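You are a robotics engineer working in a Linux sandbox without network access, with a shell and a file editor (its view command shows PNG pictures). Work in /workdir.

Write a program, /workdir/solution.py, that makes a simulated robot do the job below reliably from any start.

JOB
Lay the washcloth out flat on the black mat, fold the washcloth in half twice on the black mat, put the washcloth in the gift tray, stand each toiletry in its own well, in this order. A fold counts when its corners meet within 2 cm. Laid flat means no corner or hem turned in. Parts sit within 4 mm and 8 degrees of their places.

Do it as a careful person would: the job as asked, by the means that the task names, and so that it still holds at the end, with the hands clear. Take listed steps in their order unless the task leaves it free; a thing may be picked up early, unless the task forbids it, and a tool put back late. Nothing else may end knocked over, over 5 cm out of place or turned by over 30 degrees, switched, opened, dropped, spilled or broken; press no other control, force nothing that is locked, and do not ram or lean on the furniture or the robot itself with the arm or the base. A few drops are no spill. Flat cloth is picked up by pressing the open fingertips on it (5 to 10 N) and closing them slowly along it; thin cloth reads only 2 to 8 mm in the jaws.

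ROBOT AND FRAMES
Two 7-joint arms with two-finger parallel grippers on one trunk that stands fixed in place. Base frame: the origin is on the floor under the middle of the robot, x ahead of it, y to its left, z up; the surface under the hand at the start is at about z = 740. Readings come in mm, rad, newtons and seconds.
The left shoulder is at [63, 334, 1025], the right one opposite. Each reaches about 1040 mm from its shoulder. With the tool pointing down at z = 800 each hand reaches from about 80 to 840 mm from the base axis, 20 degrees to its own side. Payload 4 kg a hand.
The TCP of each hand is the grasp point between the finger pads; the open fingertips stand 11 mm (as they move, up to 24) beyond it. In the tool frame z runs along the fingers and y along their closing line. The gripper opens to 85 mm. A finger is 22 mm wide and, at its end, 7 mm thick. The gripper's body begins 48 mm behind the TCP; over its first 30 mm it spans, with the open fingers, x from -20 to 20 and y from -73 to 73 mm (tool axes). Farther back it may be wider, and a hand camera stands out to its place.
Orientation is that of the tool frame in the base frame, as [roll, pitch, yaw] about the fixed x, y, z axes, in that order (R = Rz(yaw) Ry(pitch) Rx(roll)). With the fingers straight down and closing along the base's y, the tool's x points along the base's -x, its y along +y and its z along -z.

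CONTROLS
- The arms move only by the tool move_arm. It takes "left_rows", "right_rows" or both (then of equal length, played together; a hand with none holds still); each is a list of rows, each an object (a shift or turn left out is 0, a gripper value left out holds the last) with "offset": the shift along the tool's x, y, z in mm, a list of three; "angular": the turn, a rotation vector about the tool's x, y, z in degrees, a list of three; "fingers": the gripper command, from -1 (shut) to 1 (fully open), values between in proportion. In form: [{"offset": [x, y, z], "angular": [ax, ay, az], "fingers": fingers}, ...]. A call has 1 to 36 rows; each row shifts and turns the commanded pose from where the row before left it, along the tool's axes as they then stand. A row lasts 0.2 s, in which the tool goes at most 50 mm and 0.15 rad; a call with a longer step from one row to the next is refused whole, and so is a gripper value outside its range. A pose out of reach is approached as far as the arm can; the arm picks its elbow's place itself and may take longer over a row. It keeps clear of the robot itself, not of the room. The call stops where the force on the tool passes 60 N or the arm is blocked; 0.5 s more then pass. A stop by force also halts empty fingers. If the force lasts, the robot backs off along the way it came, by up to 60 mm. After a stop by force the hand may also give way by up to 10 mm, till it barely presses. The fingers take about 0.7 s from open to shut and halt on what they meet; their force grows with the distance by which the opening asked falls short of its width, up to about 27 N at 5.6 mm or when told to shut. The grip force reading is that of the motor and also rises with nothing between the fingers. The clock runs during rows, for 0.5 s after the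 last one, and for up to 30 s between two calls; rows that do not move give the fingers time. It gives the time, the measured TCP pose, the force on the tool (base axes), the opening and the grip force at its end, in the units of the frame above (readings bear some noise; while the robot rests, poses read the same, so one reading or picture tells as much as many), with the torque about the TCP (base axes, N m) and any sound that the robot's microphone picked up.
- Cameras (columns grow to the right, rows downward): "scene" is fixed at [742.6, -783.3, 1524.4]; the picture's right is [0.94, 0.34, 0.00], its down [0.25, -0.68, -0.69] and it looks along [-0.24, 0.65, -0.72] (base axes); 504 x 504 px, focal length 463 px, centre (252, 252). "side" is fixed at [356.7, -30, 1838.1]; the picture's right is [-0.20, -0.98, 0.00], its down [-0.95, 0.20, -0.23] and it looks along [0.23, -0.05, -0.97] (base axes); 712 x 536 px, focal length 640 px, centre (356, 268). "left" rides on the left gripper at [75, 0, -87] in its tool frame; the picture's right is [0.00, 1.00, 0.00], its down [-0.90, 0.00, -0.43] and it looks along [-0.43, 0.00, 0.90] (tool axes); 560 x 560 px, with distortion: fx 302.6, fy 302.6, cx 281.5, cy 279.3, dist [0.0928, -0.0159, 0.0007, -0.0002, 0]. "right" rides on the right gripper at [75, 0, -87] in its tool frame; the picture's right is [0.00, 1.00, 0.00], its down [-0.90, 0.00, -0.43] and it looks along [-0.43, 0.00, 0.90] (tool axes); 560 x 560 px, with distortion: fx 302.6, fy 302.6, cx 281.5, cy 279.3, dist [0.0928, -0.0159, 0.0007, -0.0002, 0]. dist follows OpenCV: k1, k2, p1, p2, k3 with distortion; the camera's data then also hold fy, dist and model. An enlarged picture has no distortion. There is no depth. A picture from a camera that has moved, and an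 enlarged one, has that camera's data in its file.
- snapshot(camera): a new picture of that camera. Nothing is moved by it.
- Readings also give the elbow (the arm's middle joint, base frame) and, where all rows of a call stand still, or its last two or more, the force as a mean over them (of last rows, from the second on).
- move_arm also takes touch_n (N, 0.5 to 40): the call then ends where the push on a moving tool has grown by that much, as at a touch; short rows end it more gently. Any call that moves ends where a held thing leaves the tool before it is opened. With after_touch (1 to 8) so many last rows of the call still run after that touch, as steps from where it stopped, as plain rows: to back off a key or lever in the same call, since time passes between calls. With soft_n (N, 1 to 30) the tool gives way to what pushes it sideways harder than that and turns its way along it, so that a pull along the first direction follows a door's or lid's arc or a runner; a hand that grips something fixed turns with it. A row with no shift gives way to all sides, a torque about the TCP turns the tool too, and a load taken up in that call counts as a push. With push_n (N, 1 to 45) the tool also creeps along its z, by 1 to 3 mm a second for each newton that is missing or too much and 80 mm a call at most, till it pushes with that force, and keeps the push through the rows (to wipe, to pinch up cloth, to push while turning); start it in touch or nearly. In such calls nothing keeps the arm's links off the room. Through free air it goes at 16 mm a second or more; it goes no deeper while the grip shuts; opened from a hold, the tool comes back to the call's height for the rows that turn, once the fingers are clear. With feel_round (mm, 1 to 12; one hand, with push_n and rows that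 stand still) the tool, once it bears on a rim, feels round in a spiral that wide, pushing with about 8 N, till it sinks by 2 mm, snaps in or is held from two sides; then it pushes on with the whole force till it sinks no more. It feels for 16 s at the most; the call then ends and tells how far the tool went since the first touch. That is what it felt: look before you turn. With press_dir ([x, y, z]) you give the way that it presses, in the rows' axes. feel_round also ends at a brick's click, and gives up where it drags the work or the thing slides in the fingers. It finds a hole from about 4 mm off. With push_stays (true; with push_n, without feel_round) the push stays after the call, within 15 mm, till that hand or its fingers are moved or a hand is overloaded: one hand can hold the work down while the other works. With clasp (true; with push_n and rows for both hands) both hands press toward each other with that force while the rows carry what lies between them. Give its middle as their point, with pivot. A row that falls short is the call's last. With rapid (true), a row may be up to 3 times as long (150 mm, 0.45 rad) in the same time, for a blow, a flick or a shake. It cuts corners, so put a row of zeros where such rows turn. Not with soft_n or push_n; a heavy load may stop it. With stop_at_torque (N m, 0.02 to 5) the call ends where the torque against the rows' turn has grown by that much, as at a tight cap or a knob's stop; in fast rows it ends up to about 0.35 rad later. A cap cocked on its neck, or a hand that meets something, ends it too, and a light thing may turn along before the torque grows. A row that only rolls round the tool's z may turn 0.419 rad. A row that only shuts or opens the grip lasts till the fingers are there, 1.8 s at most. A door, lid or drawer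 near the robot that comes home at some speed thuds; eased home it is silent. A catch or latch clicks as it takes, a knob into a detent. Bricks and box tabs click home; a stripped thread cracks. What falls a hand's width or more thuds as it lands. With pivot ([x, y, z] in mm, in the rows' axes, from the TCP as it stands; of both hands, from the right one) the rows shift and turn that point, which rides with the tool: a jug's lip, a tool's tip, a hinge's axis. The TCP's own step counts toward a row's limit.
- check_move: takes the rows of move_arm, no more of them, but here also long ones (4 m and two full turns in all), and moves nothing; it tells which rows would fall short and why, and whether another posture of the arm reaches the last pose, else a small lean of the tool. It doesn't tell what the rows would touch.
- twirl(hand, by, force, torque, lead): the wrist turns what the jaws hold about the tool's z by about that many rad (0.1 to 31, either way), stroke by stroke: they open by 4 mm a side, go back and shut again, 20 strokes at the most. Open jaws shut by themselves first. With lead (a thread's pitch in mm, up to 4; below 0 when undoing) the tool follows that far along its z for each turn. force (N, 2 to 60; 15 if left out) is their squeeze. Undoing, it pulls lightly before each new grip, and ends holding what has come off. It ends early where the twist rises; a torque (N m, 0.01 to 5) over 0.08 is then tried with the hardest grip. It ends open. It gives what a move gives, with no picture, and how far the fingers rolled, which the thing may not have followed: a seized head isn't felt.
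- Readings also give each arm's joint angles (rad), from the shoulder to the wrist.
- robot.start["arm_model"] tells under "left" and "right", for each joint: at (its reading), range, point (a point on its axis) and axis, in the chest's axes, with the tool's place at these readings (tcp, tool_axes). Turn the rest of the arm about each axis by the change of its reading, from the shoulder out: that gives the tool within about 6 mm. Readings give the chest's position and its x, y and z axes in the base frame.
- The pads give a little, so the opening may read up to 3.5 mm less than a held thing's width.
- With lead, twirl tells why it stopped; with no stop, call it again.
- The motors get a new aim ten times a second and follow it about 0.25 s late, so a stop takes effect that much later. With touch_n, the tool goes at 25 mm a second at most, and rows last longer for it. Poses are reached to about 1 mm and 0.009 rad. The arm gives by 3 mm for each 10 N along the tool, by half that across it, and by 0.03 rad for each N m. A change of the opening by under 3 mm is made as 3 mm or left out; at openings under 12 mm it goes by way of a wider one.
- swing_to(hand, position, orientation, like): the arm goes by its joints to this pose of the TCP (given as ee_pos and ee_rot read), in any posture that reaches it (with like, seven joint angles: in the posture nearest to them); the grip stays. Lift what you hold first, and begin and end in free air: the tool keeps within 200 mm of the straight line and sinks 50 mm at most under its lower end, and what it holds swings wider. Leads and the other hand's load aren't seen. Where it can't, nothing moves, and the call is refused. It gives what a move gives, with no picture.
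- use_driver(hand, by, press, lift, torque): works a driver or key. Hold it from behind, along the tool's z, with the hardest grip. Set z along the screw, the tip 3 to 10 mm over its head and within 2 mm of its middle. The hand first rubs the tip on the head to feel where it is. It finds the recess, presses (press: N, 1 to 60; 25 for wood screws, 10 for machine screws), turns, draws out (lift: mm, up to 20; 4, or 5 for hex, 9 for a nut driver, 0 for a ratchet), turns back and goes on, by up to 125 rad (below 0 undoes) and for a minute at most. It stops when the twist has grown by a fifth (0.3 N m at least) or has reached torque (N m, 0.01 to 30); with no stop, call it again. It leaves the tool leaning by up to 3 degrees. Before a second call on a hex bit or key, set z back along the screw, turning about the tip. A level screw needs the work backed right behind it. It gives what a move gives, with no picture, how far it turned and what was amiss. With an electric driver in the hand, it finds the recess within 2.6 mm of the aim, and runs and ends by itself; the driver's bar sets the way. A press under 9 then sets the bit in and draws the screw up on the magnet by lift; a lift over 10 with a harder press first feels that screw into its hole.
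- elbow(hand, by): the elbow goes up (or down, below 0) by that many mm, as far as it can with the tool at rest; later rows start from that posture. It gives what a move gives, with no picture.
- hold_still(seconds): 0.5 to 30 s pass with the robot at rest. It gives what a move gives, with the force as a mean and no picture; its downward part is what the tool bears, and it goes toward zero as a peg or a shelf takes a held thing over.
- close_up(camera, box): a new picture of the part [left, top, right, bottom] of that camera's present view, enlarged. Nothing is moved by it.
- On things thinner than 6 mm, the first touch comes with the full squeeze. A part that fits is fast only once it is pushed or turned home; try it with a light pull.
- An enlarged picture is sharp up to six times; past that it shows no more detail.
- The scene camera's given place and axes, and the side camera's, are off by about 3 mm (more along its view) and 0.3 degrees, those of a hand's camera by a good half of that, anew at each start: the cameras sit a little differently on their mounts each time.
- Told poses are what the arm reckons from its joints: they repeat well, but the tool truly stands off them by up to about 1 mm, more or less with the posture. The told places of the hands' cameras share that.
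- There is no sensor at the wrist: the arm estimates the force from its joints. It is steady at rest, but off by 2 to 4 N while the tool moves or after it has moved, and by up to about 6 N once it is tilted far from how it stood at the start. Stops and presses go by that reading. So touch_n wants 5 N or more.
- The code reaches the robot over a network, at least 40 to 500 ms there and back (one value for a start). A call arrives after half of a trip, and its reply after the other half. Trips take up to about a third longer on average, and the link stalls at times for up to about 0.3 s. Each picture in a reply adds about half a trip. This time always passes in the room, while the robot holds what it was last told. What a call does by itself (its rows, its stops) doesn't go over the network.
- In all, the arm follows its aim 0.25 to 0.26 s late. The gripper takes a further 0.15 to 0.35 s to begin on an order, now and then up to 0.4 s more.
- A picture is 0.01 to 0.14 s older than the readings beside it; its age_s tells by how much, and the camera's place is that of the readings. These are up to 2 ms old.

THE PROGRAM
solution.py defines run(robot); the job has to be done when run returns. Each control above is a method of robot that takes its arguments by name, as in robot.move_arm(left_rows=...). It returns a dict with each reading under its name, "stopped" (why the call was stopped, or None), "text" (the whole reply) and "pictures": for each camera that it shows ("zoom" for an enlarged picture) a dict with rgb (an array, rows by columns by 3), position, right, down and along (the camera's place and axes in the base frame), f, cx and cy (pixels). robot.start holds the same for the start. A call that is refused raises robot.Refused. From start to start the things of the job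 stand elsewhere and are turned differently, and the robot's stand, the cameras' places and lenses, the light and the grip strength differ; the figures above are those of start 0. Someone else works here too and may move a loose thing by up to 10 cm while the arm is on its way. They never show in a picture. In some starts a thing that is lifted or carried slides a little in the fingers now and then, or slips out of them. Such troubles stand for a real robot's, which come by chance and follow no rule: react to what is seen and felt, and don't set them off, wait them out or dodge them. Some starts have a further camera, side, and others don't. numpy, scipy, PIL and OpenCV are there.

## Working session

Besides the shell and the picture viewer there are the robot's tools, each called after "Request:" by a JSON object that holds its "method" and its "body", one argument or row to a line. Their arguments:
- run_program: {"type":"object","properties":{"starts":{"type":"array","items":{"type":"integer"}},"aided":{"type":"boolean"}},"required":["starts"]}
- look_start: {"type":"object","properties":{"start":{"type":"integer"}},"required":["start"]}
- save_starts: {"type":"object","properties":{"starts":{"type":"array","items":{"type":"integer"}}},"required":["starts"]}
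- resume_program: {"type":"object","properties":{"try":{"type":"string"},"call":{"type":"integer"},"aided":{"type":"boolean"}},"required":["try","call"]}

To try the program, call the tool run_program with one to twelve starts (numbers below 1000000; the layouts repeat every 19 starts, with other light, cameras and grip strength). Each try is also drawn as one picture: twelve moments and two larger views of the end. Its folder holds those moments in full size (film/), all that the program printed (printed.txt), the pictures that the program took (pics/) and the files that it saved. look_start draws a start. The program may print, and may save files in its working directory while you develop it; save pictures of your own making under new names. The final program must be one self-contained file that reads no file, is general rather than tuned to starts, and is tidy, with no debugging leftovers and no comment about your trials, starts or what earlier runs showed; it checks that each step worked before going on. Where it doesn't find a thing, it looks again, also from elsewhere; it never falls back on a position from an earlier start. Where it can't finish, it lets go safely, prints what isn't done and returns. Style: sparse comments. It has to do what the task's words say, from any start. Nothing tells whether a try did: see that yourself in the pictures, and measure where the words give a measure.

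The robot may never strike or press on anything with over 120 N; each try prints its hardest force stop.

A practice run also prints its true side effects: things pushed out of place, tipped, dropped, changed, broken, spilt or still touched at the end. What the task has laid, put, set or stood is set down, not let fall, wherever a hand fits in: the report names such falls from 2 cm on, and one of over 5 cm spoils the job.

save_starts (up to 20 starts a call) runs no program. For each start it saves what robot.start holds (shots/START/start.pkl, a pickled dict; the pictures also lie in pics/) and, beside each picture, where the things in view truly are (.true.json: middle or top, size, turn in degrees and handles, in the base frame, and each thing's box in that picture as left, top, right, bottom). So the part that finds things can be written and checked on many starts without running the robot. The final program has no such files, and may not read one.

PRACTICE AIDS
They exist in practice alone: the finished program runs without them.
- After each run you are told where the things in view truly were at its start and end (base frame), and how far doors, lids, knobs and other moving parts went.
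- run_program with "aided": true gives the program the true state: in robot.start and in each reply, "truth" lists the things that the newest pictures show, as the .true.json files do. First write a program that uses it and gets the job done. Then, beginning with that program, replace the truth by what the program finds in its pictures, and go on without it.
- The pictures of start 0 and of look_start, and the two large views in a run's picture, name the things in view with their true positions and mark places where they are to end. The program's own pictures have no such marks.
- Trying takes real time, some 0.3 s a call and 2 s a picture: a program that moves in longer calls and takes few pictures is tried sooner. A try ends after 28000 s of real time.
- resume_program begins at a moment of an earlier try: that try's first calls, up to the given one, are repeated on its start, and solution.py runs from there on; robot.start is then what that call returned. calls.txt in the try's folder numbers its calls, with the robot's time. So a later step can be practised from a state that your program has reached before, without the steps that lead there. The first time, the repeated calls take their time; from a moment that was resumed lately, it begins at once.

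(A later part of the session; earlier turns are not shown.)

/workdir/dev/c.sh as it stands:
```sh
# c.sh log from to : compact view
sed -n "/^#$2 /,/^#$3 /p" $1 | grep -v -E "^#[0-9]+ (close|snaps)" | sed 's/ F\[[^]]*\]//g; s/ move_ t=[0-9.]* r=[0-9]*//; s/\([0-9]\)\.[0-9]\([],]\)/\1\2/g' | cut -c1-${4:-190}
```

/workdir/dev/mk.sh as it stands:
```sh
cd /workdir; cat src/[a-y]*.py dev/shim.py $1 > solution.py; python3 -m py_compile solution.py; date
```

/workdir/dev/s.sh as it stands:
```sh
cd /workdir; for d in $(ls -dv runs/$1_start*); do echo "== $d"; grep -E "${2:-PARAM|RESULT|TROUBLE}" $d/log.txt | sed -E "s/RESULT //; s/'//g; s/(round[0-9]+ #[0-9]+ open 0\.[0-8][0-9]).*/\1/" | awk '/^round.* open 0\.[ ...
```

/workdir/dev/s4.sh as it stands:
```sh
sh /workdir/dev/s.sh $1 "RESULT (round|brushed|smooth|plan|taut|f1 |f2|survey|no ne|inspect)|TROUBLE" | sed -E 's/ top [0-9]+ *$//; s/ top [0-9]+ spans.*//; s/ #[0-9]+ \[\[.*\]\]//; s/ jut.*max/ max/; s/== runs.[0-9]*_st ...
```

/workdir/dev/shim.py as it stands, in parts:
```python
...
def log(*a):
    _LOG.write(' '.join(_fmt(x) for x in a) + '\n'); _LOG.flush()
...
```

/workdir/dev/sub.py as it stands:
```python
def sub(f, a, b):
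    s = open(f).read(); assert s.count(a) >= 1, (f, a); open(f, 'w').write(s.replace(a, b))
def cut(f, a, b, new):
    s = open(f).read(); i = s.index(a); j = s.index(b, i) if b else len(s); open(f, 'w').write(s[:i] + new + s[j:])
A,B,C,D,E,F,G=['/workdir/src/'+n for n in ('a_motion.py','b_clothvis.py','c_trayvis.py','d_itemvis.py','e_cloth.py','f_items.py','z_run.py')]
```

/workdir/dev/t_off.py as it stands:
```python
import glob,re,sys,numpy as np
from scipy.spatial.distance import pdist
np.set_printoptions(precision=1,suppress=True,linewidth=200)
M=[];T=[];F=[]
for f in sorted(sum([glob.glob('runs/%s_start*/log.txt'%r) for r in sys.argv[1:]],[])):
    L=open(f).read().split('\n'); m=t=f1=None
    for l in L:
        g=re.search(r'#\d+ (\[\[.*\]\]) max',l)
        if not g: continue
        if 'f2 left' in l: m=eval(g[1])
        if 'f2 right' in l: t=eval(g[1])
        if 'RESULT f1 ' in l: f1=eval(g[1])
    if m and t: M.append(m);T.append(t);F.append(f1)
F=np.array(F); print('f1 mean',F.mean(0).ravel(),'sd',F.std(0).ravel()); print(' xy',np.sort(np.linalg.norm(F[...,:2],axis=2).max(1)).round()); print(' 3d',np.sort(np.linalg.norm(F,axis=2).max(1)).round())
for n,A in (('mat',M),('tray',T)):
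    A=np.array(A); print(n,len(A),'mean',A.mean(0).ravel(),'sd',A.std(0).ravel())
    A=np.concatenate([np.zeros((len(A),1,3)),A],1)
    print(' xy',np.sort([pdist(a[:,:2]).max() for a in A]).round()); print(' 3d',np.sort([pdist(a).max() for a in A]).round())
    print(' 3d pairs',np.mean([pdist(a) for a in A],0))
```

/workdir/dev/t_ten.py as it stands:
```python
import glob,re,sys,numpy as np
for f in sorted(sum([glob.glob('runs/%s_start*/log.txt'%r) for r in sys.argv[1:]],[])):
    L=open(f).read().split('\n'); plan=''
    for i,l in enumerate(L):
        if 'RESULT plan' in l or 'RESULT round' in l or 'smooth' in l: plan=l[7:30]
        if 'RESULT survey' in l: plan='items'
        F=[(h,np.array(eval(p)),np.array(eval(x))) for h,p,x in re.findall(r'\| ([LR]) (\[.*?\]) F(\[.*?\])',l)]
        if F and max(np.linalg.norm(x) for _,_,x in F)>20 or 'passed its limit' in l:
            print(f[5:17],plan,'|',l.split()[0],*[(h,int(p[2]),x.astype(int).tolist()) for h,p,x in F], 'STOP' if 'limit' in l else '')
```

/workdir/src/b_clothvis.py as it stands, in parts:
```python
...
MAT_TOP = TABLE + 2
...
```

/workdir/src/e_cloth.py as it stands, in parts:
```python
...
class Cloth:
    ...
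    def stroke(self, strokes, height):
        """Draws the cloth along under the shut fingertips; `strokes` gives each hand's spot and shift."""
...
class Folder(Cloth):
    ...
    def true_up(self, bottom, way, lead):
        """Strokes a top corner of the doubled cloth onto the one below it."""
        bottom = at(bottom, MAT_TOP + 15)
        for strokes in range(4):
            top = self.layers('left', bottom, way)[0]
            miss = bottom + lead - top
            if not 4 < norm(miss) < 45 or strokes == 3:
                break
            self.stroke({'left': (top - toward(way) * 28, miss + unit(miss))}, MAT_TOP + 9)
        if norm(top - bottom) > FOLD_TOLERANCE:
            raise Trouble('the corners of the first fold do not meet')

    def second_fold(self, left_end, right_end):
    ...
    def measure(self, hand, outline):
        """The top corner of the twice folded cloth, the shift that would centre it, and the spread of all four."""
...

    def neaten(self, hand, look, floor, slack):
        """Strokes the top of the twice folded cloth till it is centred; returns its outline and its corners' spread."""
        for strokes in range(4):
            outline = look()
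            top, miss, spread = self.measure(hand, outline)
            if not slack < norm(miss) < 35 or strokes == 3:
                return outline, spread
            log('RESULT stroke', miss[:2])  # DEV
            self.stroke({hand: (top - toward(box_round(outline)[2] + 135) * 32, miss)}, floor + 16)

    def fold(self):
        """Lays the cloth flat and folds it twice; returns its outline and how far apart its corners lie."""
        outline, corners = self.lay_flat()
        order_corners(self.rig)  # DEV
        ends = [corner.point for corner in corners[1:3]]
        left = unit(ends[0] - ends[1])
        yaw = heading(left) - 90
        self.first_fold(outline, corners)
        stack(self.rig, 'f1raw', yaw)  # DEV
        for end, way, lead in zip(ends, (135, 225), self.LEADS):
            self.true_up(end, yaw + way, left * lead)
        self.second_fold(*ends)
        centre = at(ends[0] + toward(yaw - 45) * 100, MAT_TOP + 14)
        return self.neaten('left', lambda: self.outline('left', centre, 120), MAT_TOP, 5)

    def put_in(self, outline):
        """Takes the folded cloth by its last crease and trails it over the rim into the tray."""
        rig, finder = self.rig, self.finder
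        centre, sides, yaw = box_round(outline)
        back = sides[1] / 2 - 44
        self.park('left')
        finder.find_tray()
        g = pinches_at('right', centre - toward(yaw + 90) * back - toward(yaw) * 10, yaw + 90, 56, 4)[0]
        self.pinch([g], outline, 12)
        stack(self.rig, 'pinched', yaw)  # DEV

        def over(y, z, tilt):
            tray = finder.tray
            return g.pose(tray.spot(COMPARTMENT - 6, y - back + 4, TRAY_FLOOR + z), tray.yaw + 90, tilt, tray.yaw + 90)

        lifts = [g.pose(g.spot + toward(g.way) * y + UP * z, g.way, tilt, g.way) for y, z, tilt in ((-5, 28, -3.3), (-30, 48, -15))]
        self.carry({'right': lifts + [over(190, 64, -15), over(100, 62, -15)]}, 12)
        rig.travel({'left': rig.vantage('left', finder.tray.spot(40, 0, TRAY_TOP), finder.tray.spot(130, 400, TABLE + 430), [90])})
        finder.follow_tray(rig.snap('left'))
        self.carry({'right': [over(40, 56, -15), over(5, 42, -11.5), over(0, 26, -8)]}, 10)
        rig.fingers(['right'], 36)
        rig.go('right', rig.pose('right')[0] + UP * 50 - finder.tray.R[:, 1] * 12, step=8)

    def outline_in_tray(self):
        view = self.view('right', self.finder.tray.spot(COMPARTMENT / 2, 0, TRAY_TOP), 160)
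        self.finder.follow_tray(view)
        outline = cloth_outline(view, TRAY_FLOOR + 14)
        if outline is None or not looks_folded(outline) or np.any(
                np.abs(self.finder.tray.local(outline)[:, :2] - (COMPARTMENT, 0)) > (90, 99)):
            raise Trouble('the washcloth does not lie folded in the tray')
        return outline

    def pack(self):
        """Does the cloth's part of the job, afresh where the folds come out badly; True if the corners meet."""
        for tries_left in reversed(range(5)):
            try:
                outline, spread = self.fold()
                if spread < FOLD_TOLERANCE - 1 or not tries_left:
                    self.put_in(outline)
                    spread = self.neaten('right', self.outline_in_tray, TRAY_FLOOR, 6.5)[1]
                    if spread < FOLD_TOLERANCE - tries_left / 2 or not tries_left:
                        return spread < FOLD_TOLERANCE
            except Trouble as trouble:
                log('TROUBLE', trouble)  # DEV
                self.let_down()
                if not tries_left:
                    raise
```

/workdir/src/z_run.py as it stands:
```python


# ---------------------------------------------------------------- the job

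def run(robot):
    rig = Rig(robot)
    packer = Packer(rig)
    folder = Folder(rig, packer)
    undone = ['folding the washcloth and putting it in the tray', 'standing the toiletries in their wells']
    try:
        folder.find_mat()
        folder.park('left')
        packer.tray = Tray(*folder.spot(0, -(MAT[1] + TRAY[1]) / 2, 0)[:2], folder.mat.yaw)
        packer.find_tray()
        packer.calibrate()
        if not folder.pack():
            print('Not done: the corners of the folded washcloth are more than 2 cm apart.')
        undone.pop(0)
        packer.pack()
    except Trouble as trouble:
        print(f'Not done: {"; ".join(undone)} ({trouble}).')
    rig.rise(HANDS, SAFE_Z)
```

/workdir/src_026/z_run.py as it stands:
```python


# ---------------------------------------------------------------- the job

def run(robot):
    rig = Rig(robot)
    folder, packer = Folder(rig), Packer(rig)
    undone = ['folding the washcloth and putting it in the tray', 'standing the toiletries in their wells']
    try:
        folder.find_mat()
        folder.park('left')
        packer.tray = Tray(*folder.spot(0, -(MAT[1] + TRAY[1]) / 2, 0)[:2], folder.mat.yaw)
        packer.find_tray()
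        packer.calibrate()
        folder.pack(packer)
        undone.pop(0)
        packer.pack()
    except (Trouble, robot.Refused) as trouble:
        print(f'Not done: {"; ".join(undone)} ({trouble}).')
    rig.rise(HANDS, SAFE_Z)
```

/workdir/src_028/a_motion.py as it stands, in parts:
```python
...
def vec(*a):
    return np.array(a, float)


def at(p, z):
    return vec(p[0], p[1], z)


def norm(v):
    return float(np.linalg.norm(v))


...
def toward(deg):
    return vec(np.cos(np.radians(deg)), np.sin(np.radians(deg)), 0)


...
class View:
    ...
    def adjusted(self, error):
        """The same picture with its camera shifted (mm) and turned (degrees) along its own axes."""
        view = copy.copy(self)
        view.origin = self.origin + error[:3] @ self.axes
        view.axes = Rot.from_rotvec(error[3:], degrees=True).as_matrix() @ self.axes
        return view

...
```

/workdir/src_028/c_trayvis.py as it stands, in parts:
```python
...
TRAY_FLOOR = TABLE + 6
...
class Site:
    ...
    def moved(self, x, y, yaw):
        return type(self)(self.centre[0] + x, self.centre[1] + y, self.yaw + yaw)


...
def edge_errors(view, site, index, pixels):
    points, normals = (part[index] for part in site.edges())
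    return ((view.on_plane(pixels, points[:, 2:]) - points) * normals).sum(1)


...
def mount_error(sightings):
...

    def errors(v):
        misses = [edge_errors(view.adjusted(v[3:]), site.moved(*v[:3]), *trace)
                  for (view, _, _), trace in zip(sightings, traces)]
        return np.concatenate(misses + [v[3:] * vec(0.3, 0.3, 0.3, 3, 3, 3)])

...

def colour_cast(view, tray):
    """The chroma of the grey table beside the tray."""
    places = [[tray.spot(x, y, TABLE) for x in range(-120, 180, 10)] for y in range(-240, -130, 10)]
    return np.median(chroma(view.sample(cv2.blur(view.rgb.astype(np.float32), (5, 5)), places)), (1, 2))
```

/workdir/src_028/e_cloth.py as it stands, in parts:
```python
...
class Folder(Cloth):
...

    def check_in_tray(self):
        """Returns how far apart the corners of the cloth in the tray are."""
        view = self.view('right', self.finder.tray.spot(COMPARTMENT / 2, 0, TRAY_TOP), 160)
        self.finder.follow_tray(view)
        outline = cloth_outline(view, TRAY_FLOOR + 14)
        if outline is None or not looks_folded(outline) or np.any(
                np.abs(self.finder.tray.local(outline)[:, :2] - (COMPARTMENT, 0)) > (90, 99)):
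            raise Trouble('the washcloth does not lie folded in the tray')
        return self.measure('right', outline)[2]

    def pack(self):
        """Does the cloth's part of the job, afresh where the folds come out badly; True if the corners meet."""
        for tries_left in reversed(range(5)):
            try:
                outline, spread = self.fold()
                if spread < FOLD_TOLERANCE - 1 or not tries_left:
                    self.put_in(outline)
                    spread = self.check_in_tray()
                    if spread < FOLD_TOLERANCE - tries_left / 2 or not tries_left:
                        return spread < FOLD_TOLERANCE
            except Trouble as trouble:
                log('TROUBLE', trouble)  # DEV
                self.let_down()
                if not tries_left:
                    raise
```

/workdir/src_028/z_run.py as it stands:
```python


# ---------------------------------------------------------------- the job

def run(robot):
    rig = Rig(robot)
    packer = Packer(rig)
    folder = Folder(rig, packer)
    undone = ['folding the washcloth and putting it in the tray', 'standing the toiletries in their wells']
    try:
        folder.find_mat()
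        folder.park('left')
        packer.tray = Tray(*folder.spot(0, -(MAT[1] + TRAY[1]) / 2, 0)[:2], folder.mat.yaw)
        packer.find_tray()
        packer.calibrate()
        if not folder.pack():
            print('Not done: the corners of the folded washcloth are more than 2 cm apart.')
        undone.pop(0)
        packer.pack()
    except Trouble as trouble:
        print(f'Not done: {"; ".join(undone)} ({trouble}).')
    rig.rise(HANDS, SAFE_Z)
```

```bash
cd /workdir; sh dev/s4.sh 032; echo; python3 dev/t_ten.py 032;  python3 dev/t_off.py 032; sh dev/s.sh 032 "RESULT (f2|stroke)" | cut -c1-100
```

```text
|== 15|#22=0.32 plan 204|taut 204 234|#41=0.58 plan 230|T|#60=0.99|smooth #66=0.99|f1 max 11|f2 left seen 17 max 17|f2 left seen 14 max 15|f2 right seen 16 max 17|survey 2|TROUBLE the cream jar is no longer where it was seen|survey 2
== 30|#20=0.31 T|#51=0.97|smooth #57=1.00|f1 max 12|f2 left seen 16 max 14|f2 left seen 13 max 10|f2 right seen 15 max 15|survey 2
== 38|#22=0.29 T|#53=0.99|smooth #59=1.00|f1 max 12|f2 left seen 17 max 15|f2 left seen 13 max 13|f2 right seen 13 max 15|survey 2|TROUBLE the toner bottle slipped out of the fingers|survey 2|inspect tone 0
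== 39|#20=0.31 plan 225|T|#39=0.97|smooth #45=0.99|f1 max 12|f2 left seen 24 max 23|f2 left seen 15 max 17|f2 right seen 25 max 25|f2 right seen 19 max 25|f2 right seen 19 max 24|f2 right seen 15 max 24|survey 2
== 40|#18=0.33 plan 215|taut 204 234|TROUBLE the cloth slipped out of the fingers|#39=0.37 no neighbour|#63=0.73 plan 5|T|#82=0.81 plan 43|T|#101=0.70 no neighbour|#124=0.49 plan 50 span 214|taut 214 214|#143=0.93|smooth #149=0.99|f1 max 7|f2 left seen 17 max 17|f2 right seen 16 max 18|f2 right seen 16 max 18|f2 right seen 16 max 17|f2 right seen 16 max 18|survey 2|TROUBLE the serum bottle is no longer where it was seen|survey 2
== 49|#20=0.31 T|#51=0.95|smooth #57=0.99|f1 max 9|f2 left seen 18 max 16|f2 right seen 13 max 15|f2 right seen 13 max 14|f2 right seen 13 max 14|survey 2
== 51|#22=0.30 T|#53=0.98|smooth #59=1.00|f1 max 11|f2 left seen 19 max 15|f2 left seen 17 max 15|f2 right seen 27 max 19|f2 right seen 28 max 19|TROUBLE the washcloth does not lie folded in the tray|#146=0.26 #162=0.31 plan 1 span 148|taut 148 148|#181=0.33 plan 13 span 203|taut 203 203|#200=0.50 #215=0.29 #232=0.28 plan 6 span 144|taut 144 144|#251=0.29 no neighbour|#274=0.47 plan 9 span 220|taut 220 220|#295=0.76 T|#327=0.98|smooth #333=1.00|f1 max 14|f2 left seen 18 max 16|f2 right seen 18 max 16|f2 right seen 20 max 16|TROUBLE the washcloth does not lie folded in the tray|#431=0.26 #447=0.24 #462=0.19 #479=0.30 #496=0.32 no neighbour|#520=0.55 plan 12 span 202|taut 202 202|#539=0.97|smooth #545=1.00|f1 max 9|f2 left seen 14 max 16|f2 left seen 12 max 15|f2 right seen 19 max 18|f2 right seen 16 max 18|f2 right seen 14 max 18|survey 2|survey 2|inspect tone 0|plan 6170 69.11|inspect tone 0|inspect crea 0|TROUBLE there is no room to stand the cream jar up|survey 2|inspect tone 0|plan 6263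 69.05|inspect tone 0|inspect soap 0|TROUBLE there is no room to stand the soap carton up|survey 2|inspect tone 0|plan 6295 69.04|inspect tone 0|inspect seru 0|plan 2642 69.05|inspect seru 0|TROUBLE the balm stick is no longer where it was seen|survey 9|inspect tone 0|plan 6543 69.13|inspect tone 0|inspect seru 0|plan 3734 69.67|inspect seru 0|TROUBLE the serum bottle did not go into its well|survey 9|inspect tone 0|plan 3340 68.46|inspect tone 0|inspect crea 0|TROUBLE there is no room to stand the cream jar up|survey 9|inspect tone 0|plan 3231 68.43|inspect tone 0|inspect soap 0|plan 2 16.67|inspect soap 90|plan 134 66.54|inspect soap 0|TROUBLE the balm stick is no longer where it was seen|survey 9|inspect tone 0|plan 3207 68.43|inspect tone 0|inspect soap 0|plan 74 32.22|inspect soap 0|TROUBLE the soap carton slipped out of the fingers|survey 2|inspect tone 0|plan 5041 68.43|inspect tone 0|inspect crea 0|TROUBLE there is no room to stand the cream jar up|survey 2|inspect tone 0|plan 4998 68.43|inspect tone 0|inspect soap 0|plan 838 72.42|inspect soap 0|TROUBLE the balm stick is no longer where it was seen|survey 9|inspect tone 0|plan 3341 68.43|inspect tone 0|inspect soap 0|plan 12 25.09|inspect soap 90|plan 89 68.57|inspect soap 0|TROUBLE the soap carton did not go into its well|survey 2|inspect tone 0|plan 3637 69.06|inspect tone 0|inspect crea 0|TROUBLE there is no room to stand the cream jar up
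== 52|#22=0.29 T|#53=0.85 brushed #59=0.98|smooth #65=1.00|f1 max 9|f2 left seen 19 max 16|#106=0.27 #121=0.39 plan 25 span 192|taut 192 192|#140=0.92|brushed #146=0.89|plan 245|T|#165=0.92|brushed #171=0.93|plan 234|T|#190=0.97|smooth #196=1.00|f1 max 14|f2 left seen 23 max 20|f2 left seen 20 max 21|f2 left seen 23 max 26|f2 left seen 24 max 30|#279=0.29 #294=0.36 plan 7 span 228|taut 228 228|#313=0.85 brushed #319=0.86|plan 241|T|#338=0.98|smooth #344=0.99|f1 max 4|f2 left seen 16 max 18|f2 left seen 15 max 17|f2 right seen 13 max 15|survey 2|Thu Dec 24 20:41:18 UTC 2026|
032_start15/ plan 204 span 234 | #33 ('L', 1056, [-4, -21, -1]) ('R', 1058, [0, 19, -3]) 
032_start15/ plan 204 span 234 | #36 ('L', 778, [3, -26, 3]) ('R', 784, [0, 25, 0]) 
032_start40/ plan 215 span 234 | #29 ('L', 1056, [0, -23, 0]) ('R', 1058, [0, 22, 1]) 
032_start40/ plan 215 span 234 | #31 ('L', 1032, [1, -24, 1]) ('R', 1032, [1, 22, 0]) 
f1 mean [ 0.2  3.5 14.5 -0.4  8.9  7.6] sd [2.3 1.4 3.9 3.9 2.7 3.9]
 xy [ 4.  7.  9.  9. 11. 12. 12. 13.]
 3d [10. 13. 16. 16. 17. 17. 18. 18.]
mat 8 mean [-2.   2.6  6.   4.9 11.  11.1  2.2 -2.8 17.5] sd [2.2 1.9 1.  4.5 3.2 2.1 2.  4.  2.5]
 xy [10. 13. 16. 16. 16. 17. 17. 17.]
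 3d [17. 18. 18. 19. 19. 19. 20. 24.]
 3d pairs [ 7.4 17.3 18.4 12.8 14.4 15.8]
tray 8 mean [-3.2  2.6  5.6  0.4 12.  11.  -2.8 -2.  17.1] sd [3.3 4.6 1.  5.7 6.  2.2 4.1 7.7 2. ]
 xy [15. 15. 15. 16. 17. 18. 18. 24.]
 3d [19. 19. 19. 20. 20. 21. 25. 25.]
 3d pairs [ 9.  18.  19.4 12.6 14.  16. ]
== runs/032_start15
f2 left seen 17 jut 1 lag 5 #105 [[-2,2,6],[9,12,10],[1,-4,17]] max 17 top 774 
stroke [4.5, -3.0]
f2 left seen 14 jut -1 lag 3 #113 [[-1,2,7],[8,9,10],[3,-6,18]] max 15 top 773 
f2 right seen 16 jut -2 lag 5 #134 [[-1,4,6],[6,15,12],[0,-1,18]] max 17 top 778 
== runs/032_start30
f2 left seen 16 jut 3 lag 0 #96 [[-5,2,6],[3,14,15],[5,3,19]] max 14 top 776 
stroke [0.8, -5.5]
f2 left seen 13 jut -1 lag 6 #104 [[-5,2,6],[1,10,14],[2,0,18]] max 10 top 775 
f2 right seen 15 jut 0 lag 1 #125 [[-8,1,6],[-3,15,12],[-3,2,17]] max 15 top 780 
== runs/032_start38
f2 left seen 17 jut 5 lag -1 #92 [[-3,4,5],[-1,15,11],[0,3,17]] max 15 top 774 
stroke [2.3, -6.8]
f2 left seen 13 jut 0 lag 0 #100 [[-3,3,5],[-1,11,11],[0,-2,18]] max 13 top 775 
f2 right seen 13 jut -2 lag 7 #122 [[-6,4,5],[-7,11,11],[-7,-4,17]] max 15 top 782 
== runs/032_start39
f2 left seen 24 jut 13 lag -1 #91 [[-2,6,5],[2,23,8],[5,13,16]] max 23 top 775 
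stroke [2.1, -15.0]
f2 left seen 15 jut 0 lag 0 #99 [[-3,2,5],[0,17,10],[3,4,17]] max 17 top 775 
f2 right seen 25 jut 14 lag 5 #121 [[-4,8,4],[-4,25,8],[-2,16,16]] max 25 top 780 
stroke [5.8, -16.6]
f2 right seen 19 jut 8 lag -2 #129 [[-4,8,4],[-3,25,7],[-1,14,15]] max 25 top 780 
stroke [2.4, -10.6]
f2 right seen 19 jut 9 lag -2 #137 [[-5,8,4],[-3,24,7],[-1,15,15]] max 24 top 780 
stroke [3.0, -10.9]
f2 right seen 15 jut 4 lag 2 #145 [[-4,8,4],[-4,24,7],[-1,14,15]] max 24 top 781 
== runs/032_start40
f2 left seen 17 jut 0 lag 2 #194 [[-2,6,8],[7,12,13],[1,-4,18]] max 17 top 778 
f2 right seen 16 jut -8 lag 3 #216 [[-5,3,7],[1,8,13],[-5,-10,17]] max 18 top 780 
stroke [3.9, 7.3]
f2 right seen 16 jut -8 lag 3 #224 [[-5,4,7],[2,8,14],[-5,-9,18]] max 18 top 780 
stroke [4.4, 6.9]
f2 right seen 16 jut -8 lag 3 #232 [[-5,4,7],[2,7,14],[-5,-9,18]] max 17 top 780 
stroke [4.7, 6.2]
f2 right seen 16 jut -9 lag 3 #240 [[-4,4,7],[2,7,14],[-5,-10,18]] max 18 top 780 
== runs/032_start49
f2 left seen 18 jut 2 lag 0 #97 [[-3,1,5],[7,14,11],[5,0,17]] max 16 top 774 
f2 right seen 13 jut -8 lag 3 #118 [[-5,-8,5],[0,6,11],[-4,-9,17]] max 15 top 781 
stroke [3.7, 6.9]
f2 right seen 13 jut -7 lag 3 #126 [[-4,-8,5],[-1,5,11],[-4,-9,17]] max 14 top 779 
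stroke [4.1, 5.4]
f2 right seen 13 jut -6 lag 4 #134 [[-4,-8,5],[-1,6,11],[-5,-8,17]] max 14 top 779 
== runs/032_start51
f2 left seen 19 jut 1 lag 9 #98 [[-3,3,5],[6,14,13],[4,0,18]] max 15 top 774 
stroke [4.8, -3.2]
f2 left seen 17 jut 0 lag 8 #106 [[-3,2,5],[7,12,13],[5,-3,18]] max 15 top 775 
f2 right seen 27 jut -25 lag 10 #127 [[-7,0,5],[0,9,13],[-5,-10,16]] max 19 top 779 
stroke [4.4, 23.9]
f2 right seen 28 jut -26 lag 12 #135 [[-6,-1,5],[1,9,12],[-5,-10,16]] max 19 top 777 
stroke [8.3, 23.1]
f2 left seen 18 jut 0 lag 0 #391 [[4,4,4],[5,11,10],[8,-6,20]] max 16 top 791 
f2 right seen 18 jut -17 lag 5 #412 [[1,6,6],[4,12,11],[4,-4,21]] max 16 top 791 
stroke [4.0, 15.5]
f2 right seen 20 jut -18 lag 7 #420 [[2,5,5],[5,12,11],[5,-4,21]] max 16 top 789 
stroke [5.7, 16.0]
f2 left seen 14 jut 4 lag 4 #596 [[2,5,6],[12,12,7],[2,1,12]] max 16 top 776 
stroke [4.7, -6.4]
f2 left seen 12 jut -2 lag 2 #604 [[3,5,6],[13,9,7],[5,-4,12]] max 15 top 777 
f2 right seen 19 jut -16 lag 10 #625 [[3,7,8],[12,14,9],[5,1,14]] max 18 top 779 
stroke [4.8, 14.3]
f2 right seen 16 jut 6 lag 11 #633 [[4,7,8],[12,14,8],[6,2,14]] max 18 top 778 
stroke [-0.1, -9.1]
f2 right seen 14 jut 2 lag 1 #641 [[4,7,7],[12,14,8],[6,2,14]] max 18 top 779 
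== runs/032_start52
f2 left seen 19 jut -1 lag 1 #104 [[-9,0,6],[2,12,13],[2,-3,18]] max 16 top 778 
f2 left seen 23 jut 7 lag -6 #253 [[-4,4,6],[-11,16,17],[6,4,17]] max 20 top 774 
stroke [-6.8, -9.9]
f2 left seen 20 jut -2 lag 0 #261 [[-6,2,6],[-19,10,18],[-5,-3,18]] max 21 top 775 
stroke [-5.8, -0.3]
f2 left seen 23 jut 0 lag 4 #269 [[-10,2,4],[-25,9,18],[-11,-4,17]] max 26 top 774 
stroke [-4.3, -3.0]
f2 left seen 24 jut -1 lag 8 #277 [[-12,1,3],[-29,7,16],[-16,-6,16]] max 30 top 774 
f2 left seen 16 jut -6 lag 3 #395 [[-1,0,6],[3,3,12],[-5,-14,20]] max 18 top 784 
stroke [4.8, 4.2]
f2 left seen 15 jut -1 lag 0 #403 [[-2,0,6],[4,6,13],[-1,-10,22]] max 17 top 783 
f2 right seen 13 jut -5 lag 4 #424 [[-3,1,5],[-2,4,13],[-7,-11,21]] max 15 top 786 
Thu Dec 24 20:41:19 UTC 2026
```

```bash
cd /workdir; sh dev/c.sh runs/032_start51/log.txt 1 22 200; grep -E "RESULT (inspect|well)|THING" runs/032_start51/log.txt | head -24 | cut -c1-170; grep -h -E "MOUNT|INROOM" runs/03[12]_start*/log.txt | cut -c1-100 | paste - - | head -40
```

```text
#1 | L [478,222,1203] w85.1 g0 | R [470,-220,970] w85.1 g0 | C 548,150,749 473,90,745 506,-52,745 588,136,745 o0.30 top802 | tone [719,-391,785,0] | crea [406,-381,760,0] | soap [536,-396,765,0] | ser
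MAT ([554, 91, 742], [361, 356], 0.20)
#3 | L [520,152,1203] w85.1 g0 | R [469,-288,970] w85.1 g0
MAT ([554, 80, 742], [360, 379], 0.10)
#5 | L [554,18,1068] w85.1 g0
TRAY [553, 80] -0.06 176 1.00 1.00 0.50
#7 | L [492,80,947] w85.1 g0
TRAY [553, 80] 0.09 134 1.00 0.90 1.05
#9 | L [555,142,1067] w85.1 g0
TRAY [553, 81] 0.22 173 1.00 1.00 0.41
MOUNT [0.47, -0, 1.67, 0.06, 0.09, 0.02] [553, 80, 0] 0.20
INROOM [-0, 0]
#11 | L [469,418,970] w85.1 g0
#12 | R [538,-194,1102] w85.1 g0
TRAY [525, -241] 0.31 485 1.00 1.00 0.33
#14 | R [617,-240,925] w85.1 g0
TRAY [524, -241] 0.41 367 0.99 0.97 0.40
#16 | R [615,-240,901] w85.1 g0
TRAY [526, -240] 0.19 336 0.99 0.98 0.41
#18 | R [616,-240,886] w85.1 g0
TRAY [526, -239] 0.35 335 0.99 0.99 0.34
MOUNT [6.22, -0.11, -0.95, 0.35, 2.25, -4.67] [526, -232, 0] 0.19
INROOM [-1, -1]
#20 | R [617,-239,910] w85.1 g0
#21 | L [554,144,1119] w85.1 g0 | R [470,-299,969] w85.1 g0
THING spot tone [722.1, -390.0, 785.0] tilt 0 q 0.65 0.81 err [3.1, 1.0, 0.0] tilt 0
THING spot tone [721.0, -389.5, 785.0] tilt 0 q 0.64 0.82 err [2.0, 1.5, 0.0] tilt 0
THING spot tone [720.5, -389.8, 785.0] tilt 0 q 0.70 0.84 err [1.5, 1.2, 0.0] tilt 0
THING spot tone [720.0, -390.4, 785.0] tilt 0 q 0.79 0.92 err [1.0, 0.6, 0.0] tilt 0
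RESULT well tone [1.0, 0.4] 0.51 0.53
THING spot crea [406.1, -379.4, 760.0] tilt 0 q 0.56 0.97 err [0.1, 1.6, 0.0] tilt 0
THING spot crea [407.5, -379.4, 760.0] tilt 0 q 0.55 0.97 err [1.5, 1.6, 0.0] tilt 0
THING spot crea [407.4, -380.8, 760.0] tilt 0 q 0.58 0.98 err [1.4, 0.2, 0.0] tilt 0
THING spot crea [407.4, -380.5, 760.0] tilt 0 q 0.58 0.98 err [1.4, 0.5, 0.0] tilt 0
RESULT well crea [1.2, -0.2] 0.52 0.94
THING spot soap [536.6, -395.3, 765.0] tilt 0 q 0.90 0.96 err [0.6, 0.7, 0.0] tilt 0
THING spot soap [536.9, -395.0, 765.0] tilt 0 q 0.98 0.98 err [0.9, 1.0, 0.0] tilt 0
THING spot soap [536.8, -395.1, 765.0] tilt 0 q 0.96 0.97 err [0.8, 0.9, 0.0] tilt 0
RESULT well soap [0.9, 0.1] 0.85 0.94
THING spot seru [394.2, -460.2, 778.0] tilt 0 q 0.62 0.73 err [-0.8, -0.2, 0.0] tilt 0
THING spot seru [396.1, -459.6, 778.0] tilt 0 q 0.63 0.70 err [1.1, 0.4, 0.0] tilt 0
THING spot seru [395.9, -459.6, 778.0] tilt 0 q 0.76 0.86 err [0.9, 0.4, 0.0] tilt 0
THING spot seru [396.0, -460.1, 778.0] tilt 0 q 0.69 0.71 err [1.0, -0.1, 0.0] tilt 0
RESULT well seru [1.2, 1.0] 0.46 0.61
THING spot balm [667.9, -397.6, 771.0] tilt 0 q 0.63 0.82 err [1.9, 1.4, 0.0] tilt 0
THING spot balm [667.1, -397.9, 771.0] tilt 0 q 0.73 0.91 err [1.1, 1.1, 0.0] tilt 0
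THING spot balm [667.3, -398.2, 771.0] tilt 0 q 0.74 0.86 err [1.3, 0.8, 0.0] tilt 0
RESULT well balm [1.1, 0.4] 0.51 0.25
RESULT well tone [-1.5, 7.4] 0.50 0.57
MOUNT [-2.11, -0.88, 1.81, -0.01, -0.15, -0.05] [501.0, 280.9, 0.0] 0.19	INROOM [0.5, -0.1]
MOUNT [0.03, -1.54, 0.4, -0.15, 0.17, 0.04] [475.7, -37.7, 0.0] 0.18	INROOM [0.4, 1.1]
MOUNT [0.45, 3.22, -2.19, 0.18, 0.11, 0.04] [551.2, 229.8, 0.0] 0.20	INROOM [0.3, 0.6]
MOUNT [-1.37, 1.57, -1.8, -0.19, 0.18, 0.06] [524.3, -89.0, 0.0] 0.15	INROOM [-1.4, 0.2]
MOUNT [-1.78, -0.59, 0.19, 0.05, -0.26, -0.03] [550.6, 80.9, 0.0] 0.16	INROOM [-0.0, 0.3]
MOUNT [-0.44, 0.88, -0.73, -0.02, 0.05, -0.01] [525.0, -240.9, 0.0] 0.17	INROOM [-1.0, -0.5]
MOUNT [0.62, 0.99, 2.74, 0.15, -0.03, -0.02] [601.9, 130.7, 0.0] 0.16	INROOM [0.5, 0.5]
MOUNT [-1.84, -1.24, -2.02, 0.05, 0.13, -0.01] [574.9, -188.5, 0.0] 0.22	INROOM [-1.5, 0.9]
MOUNT [0.61, 1.86, 1.4, -0.1, 0.1, 0.04] [499.8, 129.9, 0.0] 0.18	INROOM [0.4, -0.3]
MOUNT [1.06, -0.1, 0.65, 0.17, 0.14, 0.06] [476.2, -189.0, 0.0] 0.15	INROOM [0.3, 1.1]
MOUNT [-2.67, 1.04, 4.38, -0.21, -0.13, 0.0] [550.4, 180.7, 0.0] 0.19	INROOM [0.1, 0.2]
MOUNT [-1.02, 1.06, -0.11, -0.1, 0.09, -0.01] [524.7, -140.0, 0.0] 0.17	INROOM [-1.2, -0.8]
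MOUNT [-1.94, -0.64, 0.24, -0.07, -0.12, 0.03] [451.9, 231.5, 0.0] 0.19	INROOM [0.7, 0.3]
MOUNT [-0.19, 1.19, 2.54, -0.08, 0.24, 0.06] [425.3, -88.7, 0.0] 0.16	INROOM [-1.0, 0.9]
MOUNT [-1.17, -0.18, -1.1, 0.09, 0.11, 0.03] [401.7, 129.4, 0.0] 0.18	INROOM [0.6, 0.3]
MOUNT [0.16, -0.47, 1.07, -0.03, -0.04, 0.0] [375.5, -189.1, 0.0] 0.17	INROOM [-1.0, 0.5]
MOUNT [2.87, -0.28, 1.69, 0.07, 0.4, -0.05] [450.5, 180.1, 0.0] 0.17	INROOM [0.5, -0.4]
MOUNT [0.21, 1.19, 1.07, -0.0, 0.05, 0.02] [426.3, -138.9, 0.0] 0.18	INROOM [0.0, 1.2]
MOUNT [-5.48, 1.23, 0.58, -0.02, -0.61, -0.18] [451.0, 230.8, 0.0] 0.21	INROOM [0.1, 0.4]
MOUNT [0.03, -1.4, -0.88, 0.03, 0.12, -0.11] [425.0, -89.4, 0.0] 0.23	INROOM [-0.7, -0.1]
MOUNT [-0.34, -1.53, 1.75, 0.05, 0.04, 0.04] [501.1, 280.5, 0.0] 0.16	INROOM [0.4, -0.5]
MOUNT [-0.16, -1.3, 0.3, -0.2, 0.16, 0.04] [475.8, -37.7, 0.0] 0.16	INROOM [0.5, 1.1]
MOUNT [0.64, 0.79, -0.14, -0.06, 0.32, 0.03] [550.9, 180.3, 0.0] 0.15	INROOM [-0.2, 0.4]
MOUNT [-0.14, 2.2, -3.08, -0.13, -0.15, -0.02] [525.9, -140.7, 0.0] 0.17	INROOM [-0.6, -2.0]
MOUNT [-0.95, -0.67, 0.07, 0.06, -0.17, -0.02] [550.6, 80.6, 0.0] 0.17	INROOM [0.0, 0.1]
MOUNT [-0.44, 0.78, -0.6, -0.03, 0.01, -0.01] [525.1, -241.0, 0.0] 0.16	INROOM [-1.3, -0.9]
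MOUNT [0.51, -1.4, 0.49, 0.12, 0.06, 0.16] [601.8, 179.4, 0.0] 0.15	INROOM [0.5, -0.0]
MOUNT [-1.04, 1.05, -2.92, 0.16, 0.03, 0.01] [576.6, -139.1, 0.0] 0.20	INROOM [-0.3, 1.6]
MOUNT [2.02, 0.71, -2.26, -0.09, -0.0, 0.04] [426.7, -89.4, 0.0] 0.16	INROOM [1.2, 0.7]
MOUNT [-3.75, 0.24, -3.02, -0.13, 0.08, 0.05] [551.1, 180.2, 0.0] 0.14	INROOM [-0.3, 0.0]
MOUNT [-0.65, 1.47, -6.3, 0.09, -0.17, 0.01] [527.3, -139.8, 0.0] 0.19	INROOM [1.4, -0.7]
MOUNT [0.47, -0.4, 1.67, 0.06, 0.09, 0.02] [553.5, 80.9, 0.0] 0.20	INROOM [-0.1, 0.5]
MOUNT [6.22, -0.11, -0.95, 0.35, 2.25, -4.67] [526.1, -232.2, 0.0] 0.19	INROOM [-1.2, -1.0]
MOUNT [-3.5, -1.54, -0.7, -0.07, -0.37, 0.92] [650.6, 31.8, 0.0] 0.18	INROOM [-0.0, 0.6]
MOUNT [-1.13, -1.46, -1.65, 0.39, -0.05, -0.28] [625.3, -291.0, 0.0] 0.32	INROOM [-0.3, -1.2]
```

```bash
cd /workdir/dev; cat lib.py | head -30; cat > _e.py <<'EOF'
from sub import *
cut(E,"    def neaten(self","    def fold(self","")
cut(E,"        centre = at(ends[0] + toward(yaw - 45) * 100","    def put_in","""        for strokes in range(4):
            outline = self.outline('left', at(ends[0] + toward(yaw - 45) * 100, MAT_TOP + 14), 120)
            top, miss, spread = self.measure('left', outline)
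            if not 5 < norm(miss) < 35 or strokes == 3:
                return outline, spread
            log('RESULT stroke', miss[:2])  # DEV
            self.stroke({'left': (top - toward(yaw + 135) * 32, miss)}, MAT_TOP + 16)

""")
sub(E,'''    def outline_in_tray(self):
''','''    def check_in_tray(self):
        """Returns how far apart the corners of the cloth in the tray are."""
''')
sub(E,"in the tray')\n        return outline\n","in the tray')\n        return self.measure('right', outline)[2]\n")
sub(E,"spread = self.neaten('right', self.outline_in_tray, TRAY_FLOOR, 6.5)[1]","spread = self.check_in_tray()")
cut(C,"    def errors(v):","def colour_cast",'''    def misses(v):
        return np.concatenate([edge_errors(view.adjusted(v[3:]), site.moved(*v[:3]), *trace)
                               for (view, _, _), trace in zip(sightings, traces)])

    def errors(v):
        # The views cannot tell a roll of the camera from a turn of the site, so the roll is held back hardest.
        miss = misses(v)
        return np.r_[miss / (1 + (miss / 0.6) ** 2) ** 0.25, v[3:] * vec(0.5, 0.5, 0.5, 6, 6, 25)]

    best = optimize.least_squares(errors, np.zeros(9)).x
    log('MOUNT', str(np.round(best[3:], 2).tolist()), site.moved(*best[:3]).centre, site.moved(*best[:3]).yaw, np.median(np.abs(misses(best))))  # DEV
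    return best[3:] if np.median(np.abs(misses(best))) < 0.4 and norm(best[3:6]) < 10 and norm(best[6:]) < 1 else None


''')
EOF
python3 _e.py; sh mk.sh src/z_run.py; cat ../runs/032_start51/pics/0{05,07,10}_left.json 2>/dev/null | head -c 600; ls ../runs/032_start51/pics/0[012]*.png
```

```text
import json,glob,sys,os
import numpy as np,cv2
def load_src(*names):
    g={'P':{},'log':lambda *a:None,'note':lambda *a:None}
    for f in sorted(glob.glob('/workdir/src/*.py')):
        if not names or os.path.basename(f)[0] in names: exec(compile(open(f).read(),f,'exec'),g)
    return g
def pic(f):
    d=json.load(open(f[:-4]+'.json')); d['rgb']=cv2.imread(f)[...,::-1].copy(); return d
def montage(ims,cols,sz,out='/workdir/dev/v.png'):
    o=[]
    for im in ims:
        k=sz/max(im.shape[:2]); im=cv2.resize(im,None,fx=k,fy=k,interpolation=cv2.INTER_AREA if k<1 else cv2.INTER_CUBIC)
        if im.ndim==2: im=np.dstack([im]*3)
        c=np.zeros((sz,sz,3),np.uint8); c[:im.shape[0],:im.shape[1]]=im[:sz,:sz]; o.append(c)
    while len(o)%cols: o.append(np.zeros((sz,sz,3),np.uint8))
    cv2.imwrite(out,np.vstack([np.hstack(o[i:i+cols]) for i in range(0,len(o),cols)])[...,::-1])
def label(im,t,p=(4,18),s=0.6,c=(255,255,0)):
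    p=tuple(int(v) for v in p); cv2.putText(im,t,p,0,s,(0,0,0),3); cv2.putText(im,t,p,0,s,c,1)
def ip(p): return tuple(int(round(v)) for v in p)
def surveys():
    out=[]
    for d in sorted(glob.glob('/workdir/runs/00[89]_start*')+glob.glob('/workdir/runs/010_start*')):
        try: l=open(d+'/log.txt').read().strip().split('\n')[-1]
        except Exception: continue
        if l.startswith('TRUTH'):
            T={t['name']:t for t in eval(l[6:]) if 'centre' in t}
            out.append((int(d.split('start')[-1]),sorted(glob.glob(d+'/pics/*_right.png'))[-3:],T))
    return sorted(out,key=lambda o:o[0])
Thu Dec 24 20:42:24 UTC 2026
{"position": [554.3, 80.6, 1166.5], "right": [1.0, -0.0006, 0.0049], "down": [-0.002, -0.9541, 0.2994], "along": [0.0044, -0.2994, -0.9541], "f": 302.6, "cx": 281.5, "cy": 279.3, "fy": 302.6, "dist": [0.0928, -0.0159, 0.0007, -0.0002, 0], "model": "radial", "age_s": 0.034}../runs/032_start51/pics/000_left.png
../runs/032_start51/pics/000_right.png
../runs/032_start51/pics/000_scene.png
../runs/032_start51/pics/000_side.png
../runs/032_start51/pics/002_left.png
../runs/032_start51/pics/004_left.png
../runs/032_start51/pics/007_left.png
../runs/032_start51/pics/009_left.png
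../runs/032_start51/pics/012_left.png
../runs/032_start51/pics/015_right.png
../runs/032_start51/pics/018_right.png
../runs/032_start51/pics/020_right.png
../runs/032_start51/pics/023_right.png
../runs/032_start51/pics/026_zoom.png
../runs/032_start51/pics/029_zoom.png
```

```bash
cd /workdir && grep -n "def mount_error" -A75 src/*.py | cut -d- -f3- | head -130; cat dev/lib.py; ls runs | tail -12
```

```text
src/c_trayvis.py:121:def mount_error(sightings):
    """How the camera sits off its told place, from views of a site taken with the hand turned several ways."""
    traces = [trace_edges(view, site, shown, 3)[:2] for view, site, shown in sightings]
    site = sightings[0][1]

    def misses(v):
        return np.concatenate([edge_errors(view.adjusted(v[3:]), site.moved(*v[:3]), *trace)
                               for (view, _, _), trace in zip(sightings, traces)])

    def errors(v):
        # The views cannot tell a roll of the camera from a turn of the site, so the roll is held back hardest.
        miss = misses(v)
        return np.r_[miss / (1 + (miss / 0.6) ** 2) ** 0.25, v[3:] * vec(0.5, 0.5, 0.5, 6, 6, 25)]

    best = optimize.least_squares(errors, np.zeros(9)).x
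    log('MOUNT', str(np.round(best[3:], 2).tolist()), site.moved(*best[:3]).centre, site.moved(*best[:3]).yaw, np.median(np.abs(misses(best))))  # DEV
    return best[3:] if np.median(np.abs(misses(best))) < 0.4 and norm(best[3:6]) < 10 and norm(best[6:]) < 1 else None


def colour_cast(view, tray):
    """The chroma of the grey table beside the tray."""
    places = [[tray.spot(x, y, TABLE) for x in range(-120, 180, 10)] for y in range(-240, -130, 10)]
    return np.median(chroma(view.sample(cv2.blur(view.rgb.astype(np.float32), (5, 5)), places)), (1, 2))
import json,glob,sys,os
import numpy as np,cv2
def load_src(*names):
    g={'P':{},'log':lambda *a:None,'note':lambda *a:None}
    for f in sorted(glob.glob('/workdir/src/*.py')):
        if not names or os.path.basename(f)[0] in names: exec(compile(open(f).read(),f,'exec'),g)
    return g
def pic(f):
    d=json.load(open(f[:-4]+'.json')); d['rgb']=cv2.imread(f)[...,::-1].copy(); return d
def montage(ims,cols,sz,out='/workdir/dev/v.png'):
    o=[]
    for im in ims:
        k=sz/max(im.shape[:2]); im=cv2.resize(im,None,fx=k,fy=k,interpolation=cv2.INTER_AREA if k<1 else cv2.INTER_CUBIC)
        if im.ndim==2: im=np.dstack([im]*3)
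        c=np.zeros((sz,sz,3),np.uint8); c[:im.shape[0],:im.shape[1]]=im[:sz,:sz]; o.append(c)
    while len(o)%cols: o.append(np.zeros((sz,sz,3),np.uint8))
    cv2.imwrite(out,np.vstack([np.hstack(o[i:i+cols]) for i in range(0,len(o),cols)])[...,::-1])
def label(im,t,p=(4,18),s=0.6,c=(255,255,0)):
    p=tuple(int(v) for v in p); cv2.putText(im,t,p,0,s,(0,0,0),3); cv2.putText(im,t,p,0,s,c,1)
def ip(p): return tuple(int(round(v)) for v in p)
def surveys():
    out=[]
    for d in sorted(glob.glob('/workdir/runs/00[89]_start*')+glob.glob('/workdir/runs/010_start*')):
        try: l=open(d+'/log.txt').read().strip().split('\n')[-1]
        except Exception: continue
        if l.startswith('TRUTH'):
            T={t['name']:t for t in eval(l[6:]) if 'centre' in t}
            out.append((int(d.split('start')[-1]),sorted(glob.glob(d+'/pics/*_right.png'))[-3:],T))
    return sorted(out,key=lambda o:o[0])
031_start45
031_start47
031_start48
031_start8
032_start15
032_start30
032_start38
032_start39
032_start40
032_start49
032_start51
032_start52
```

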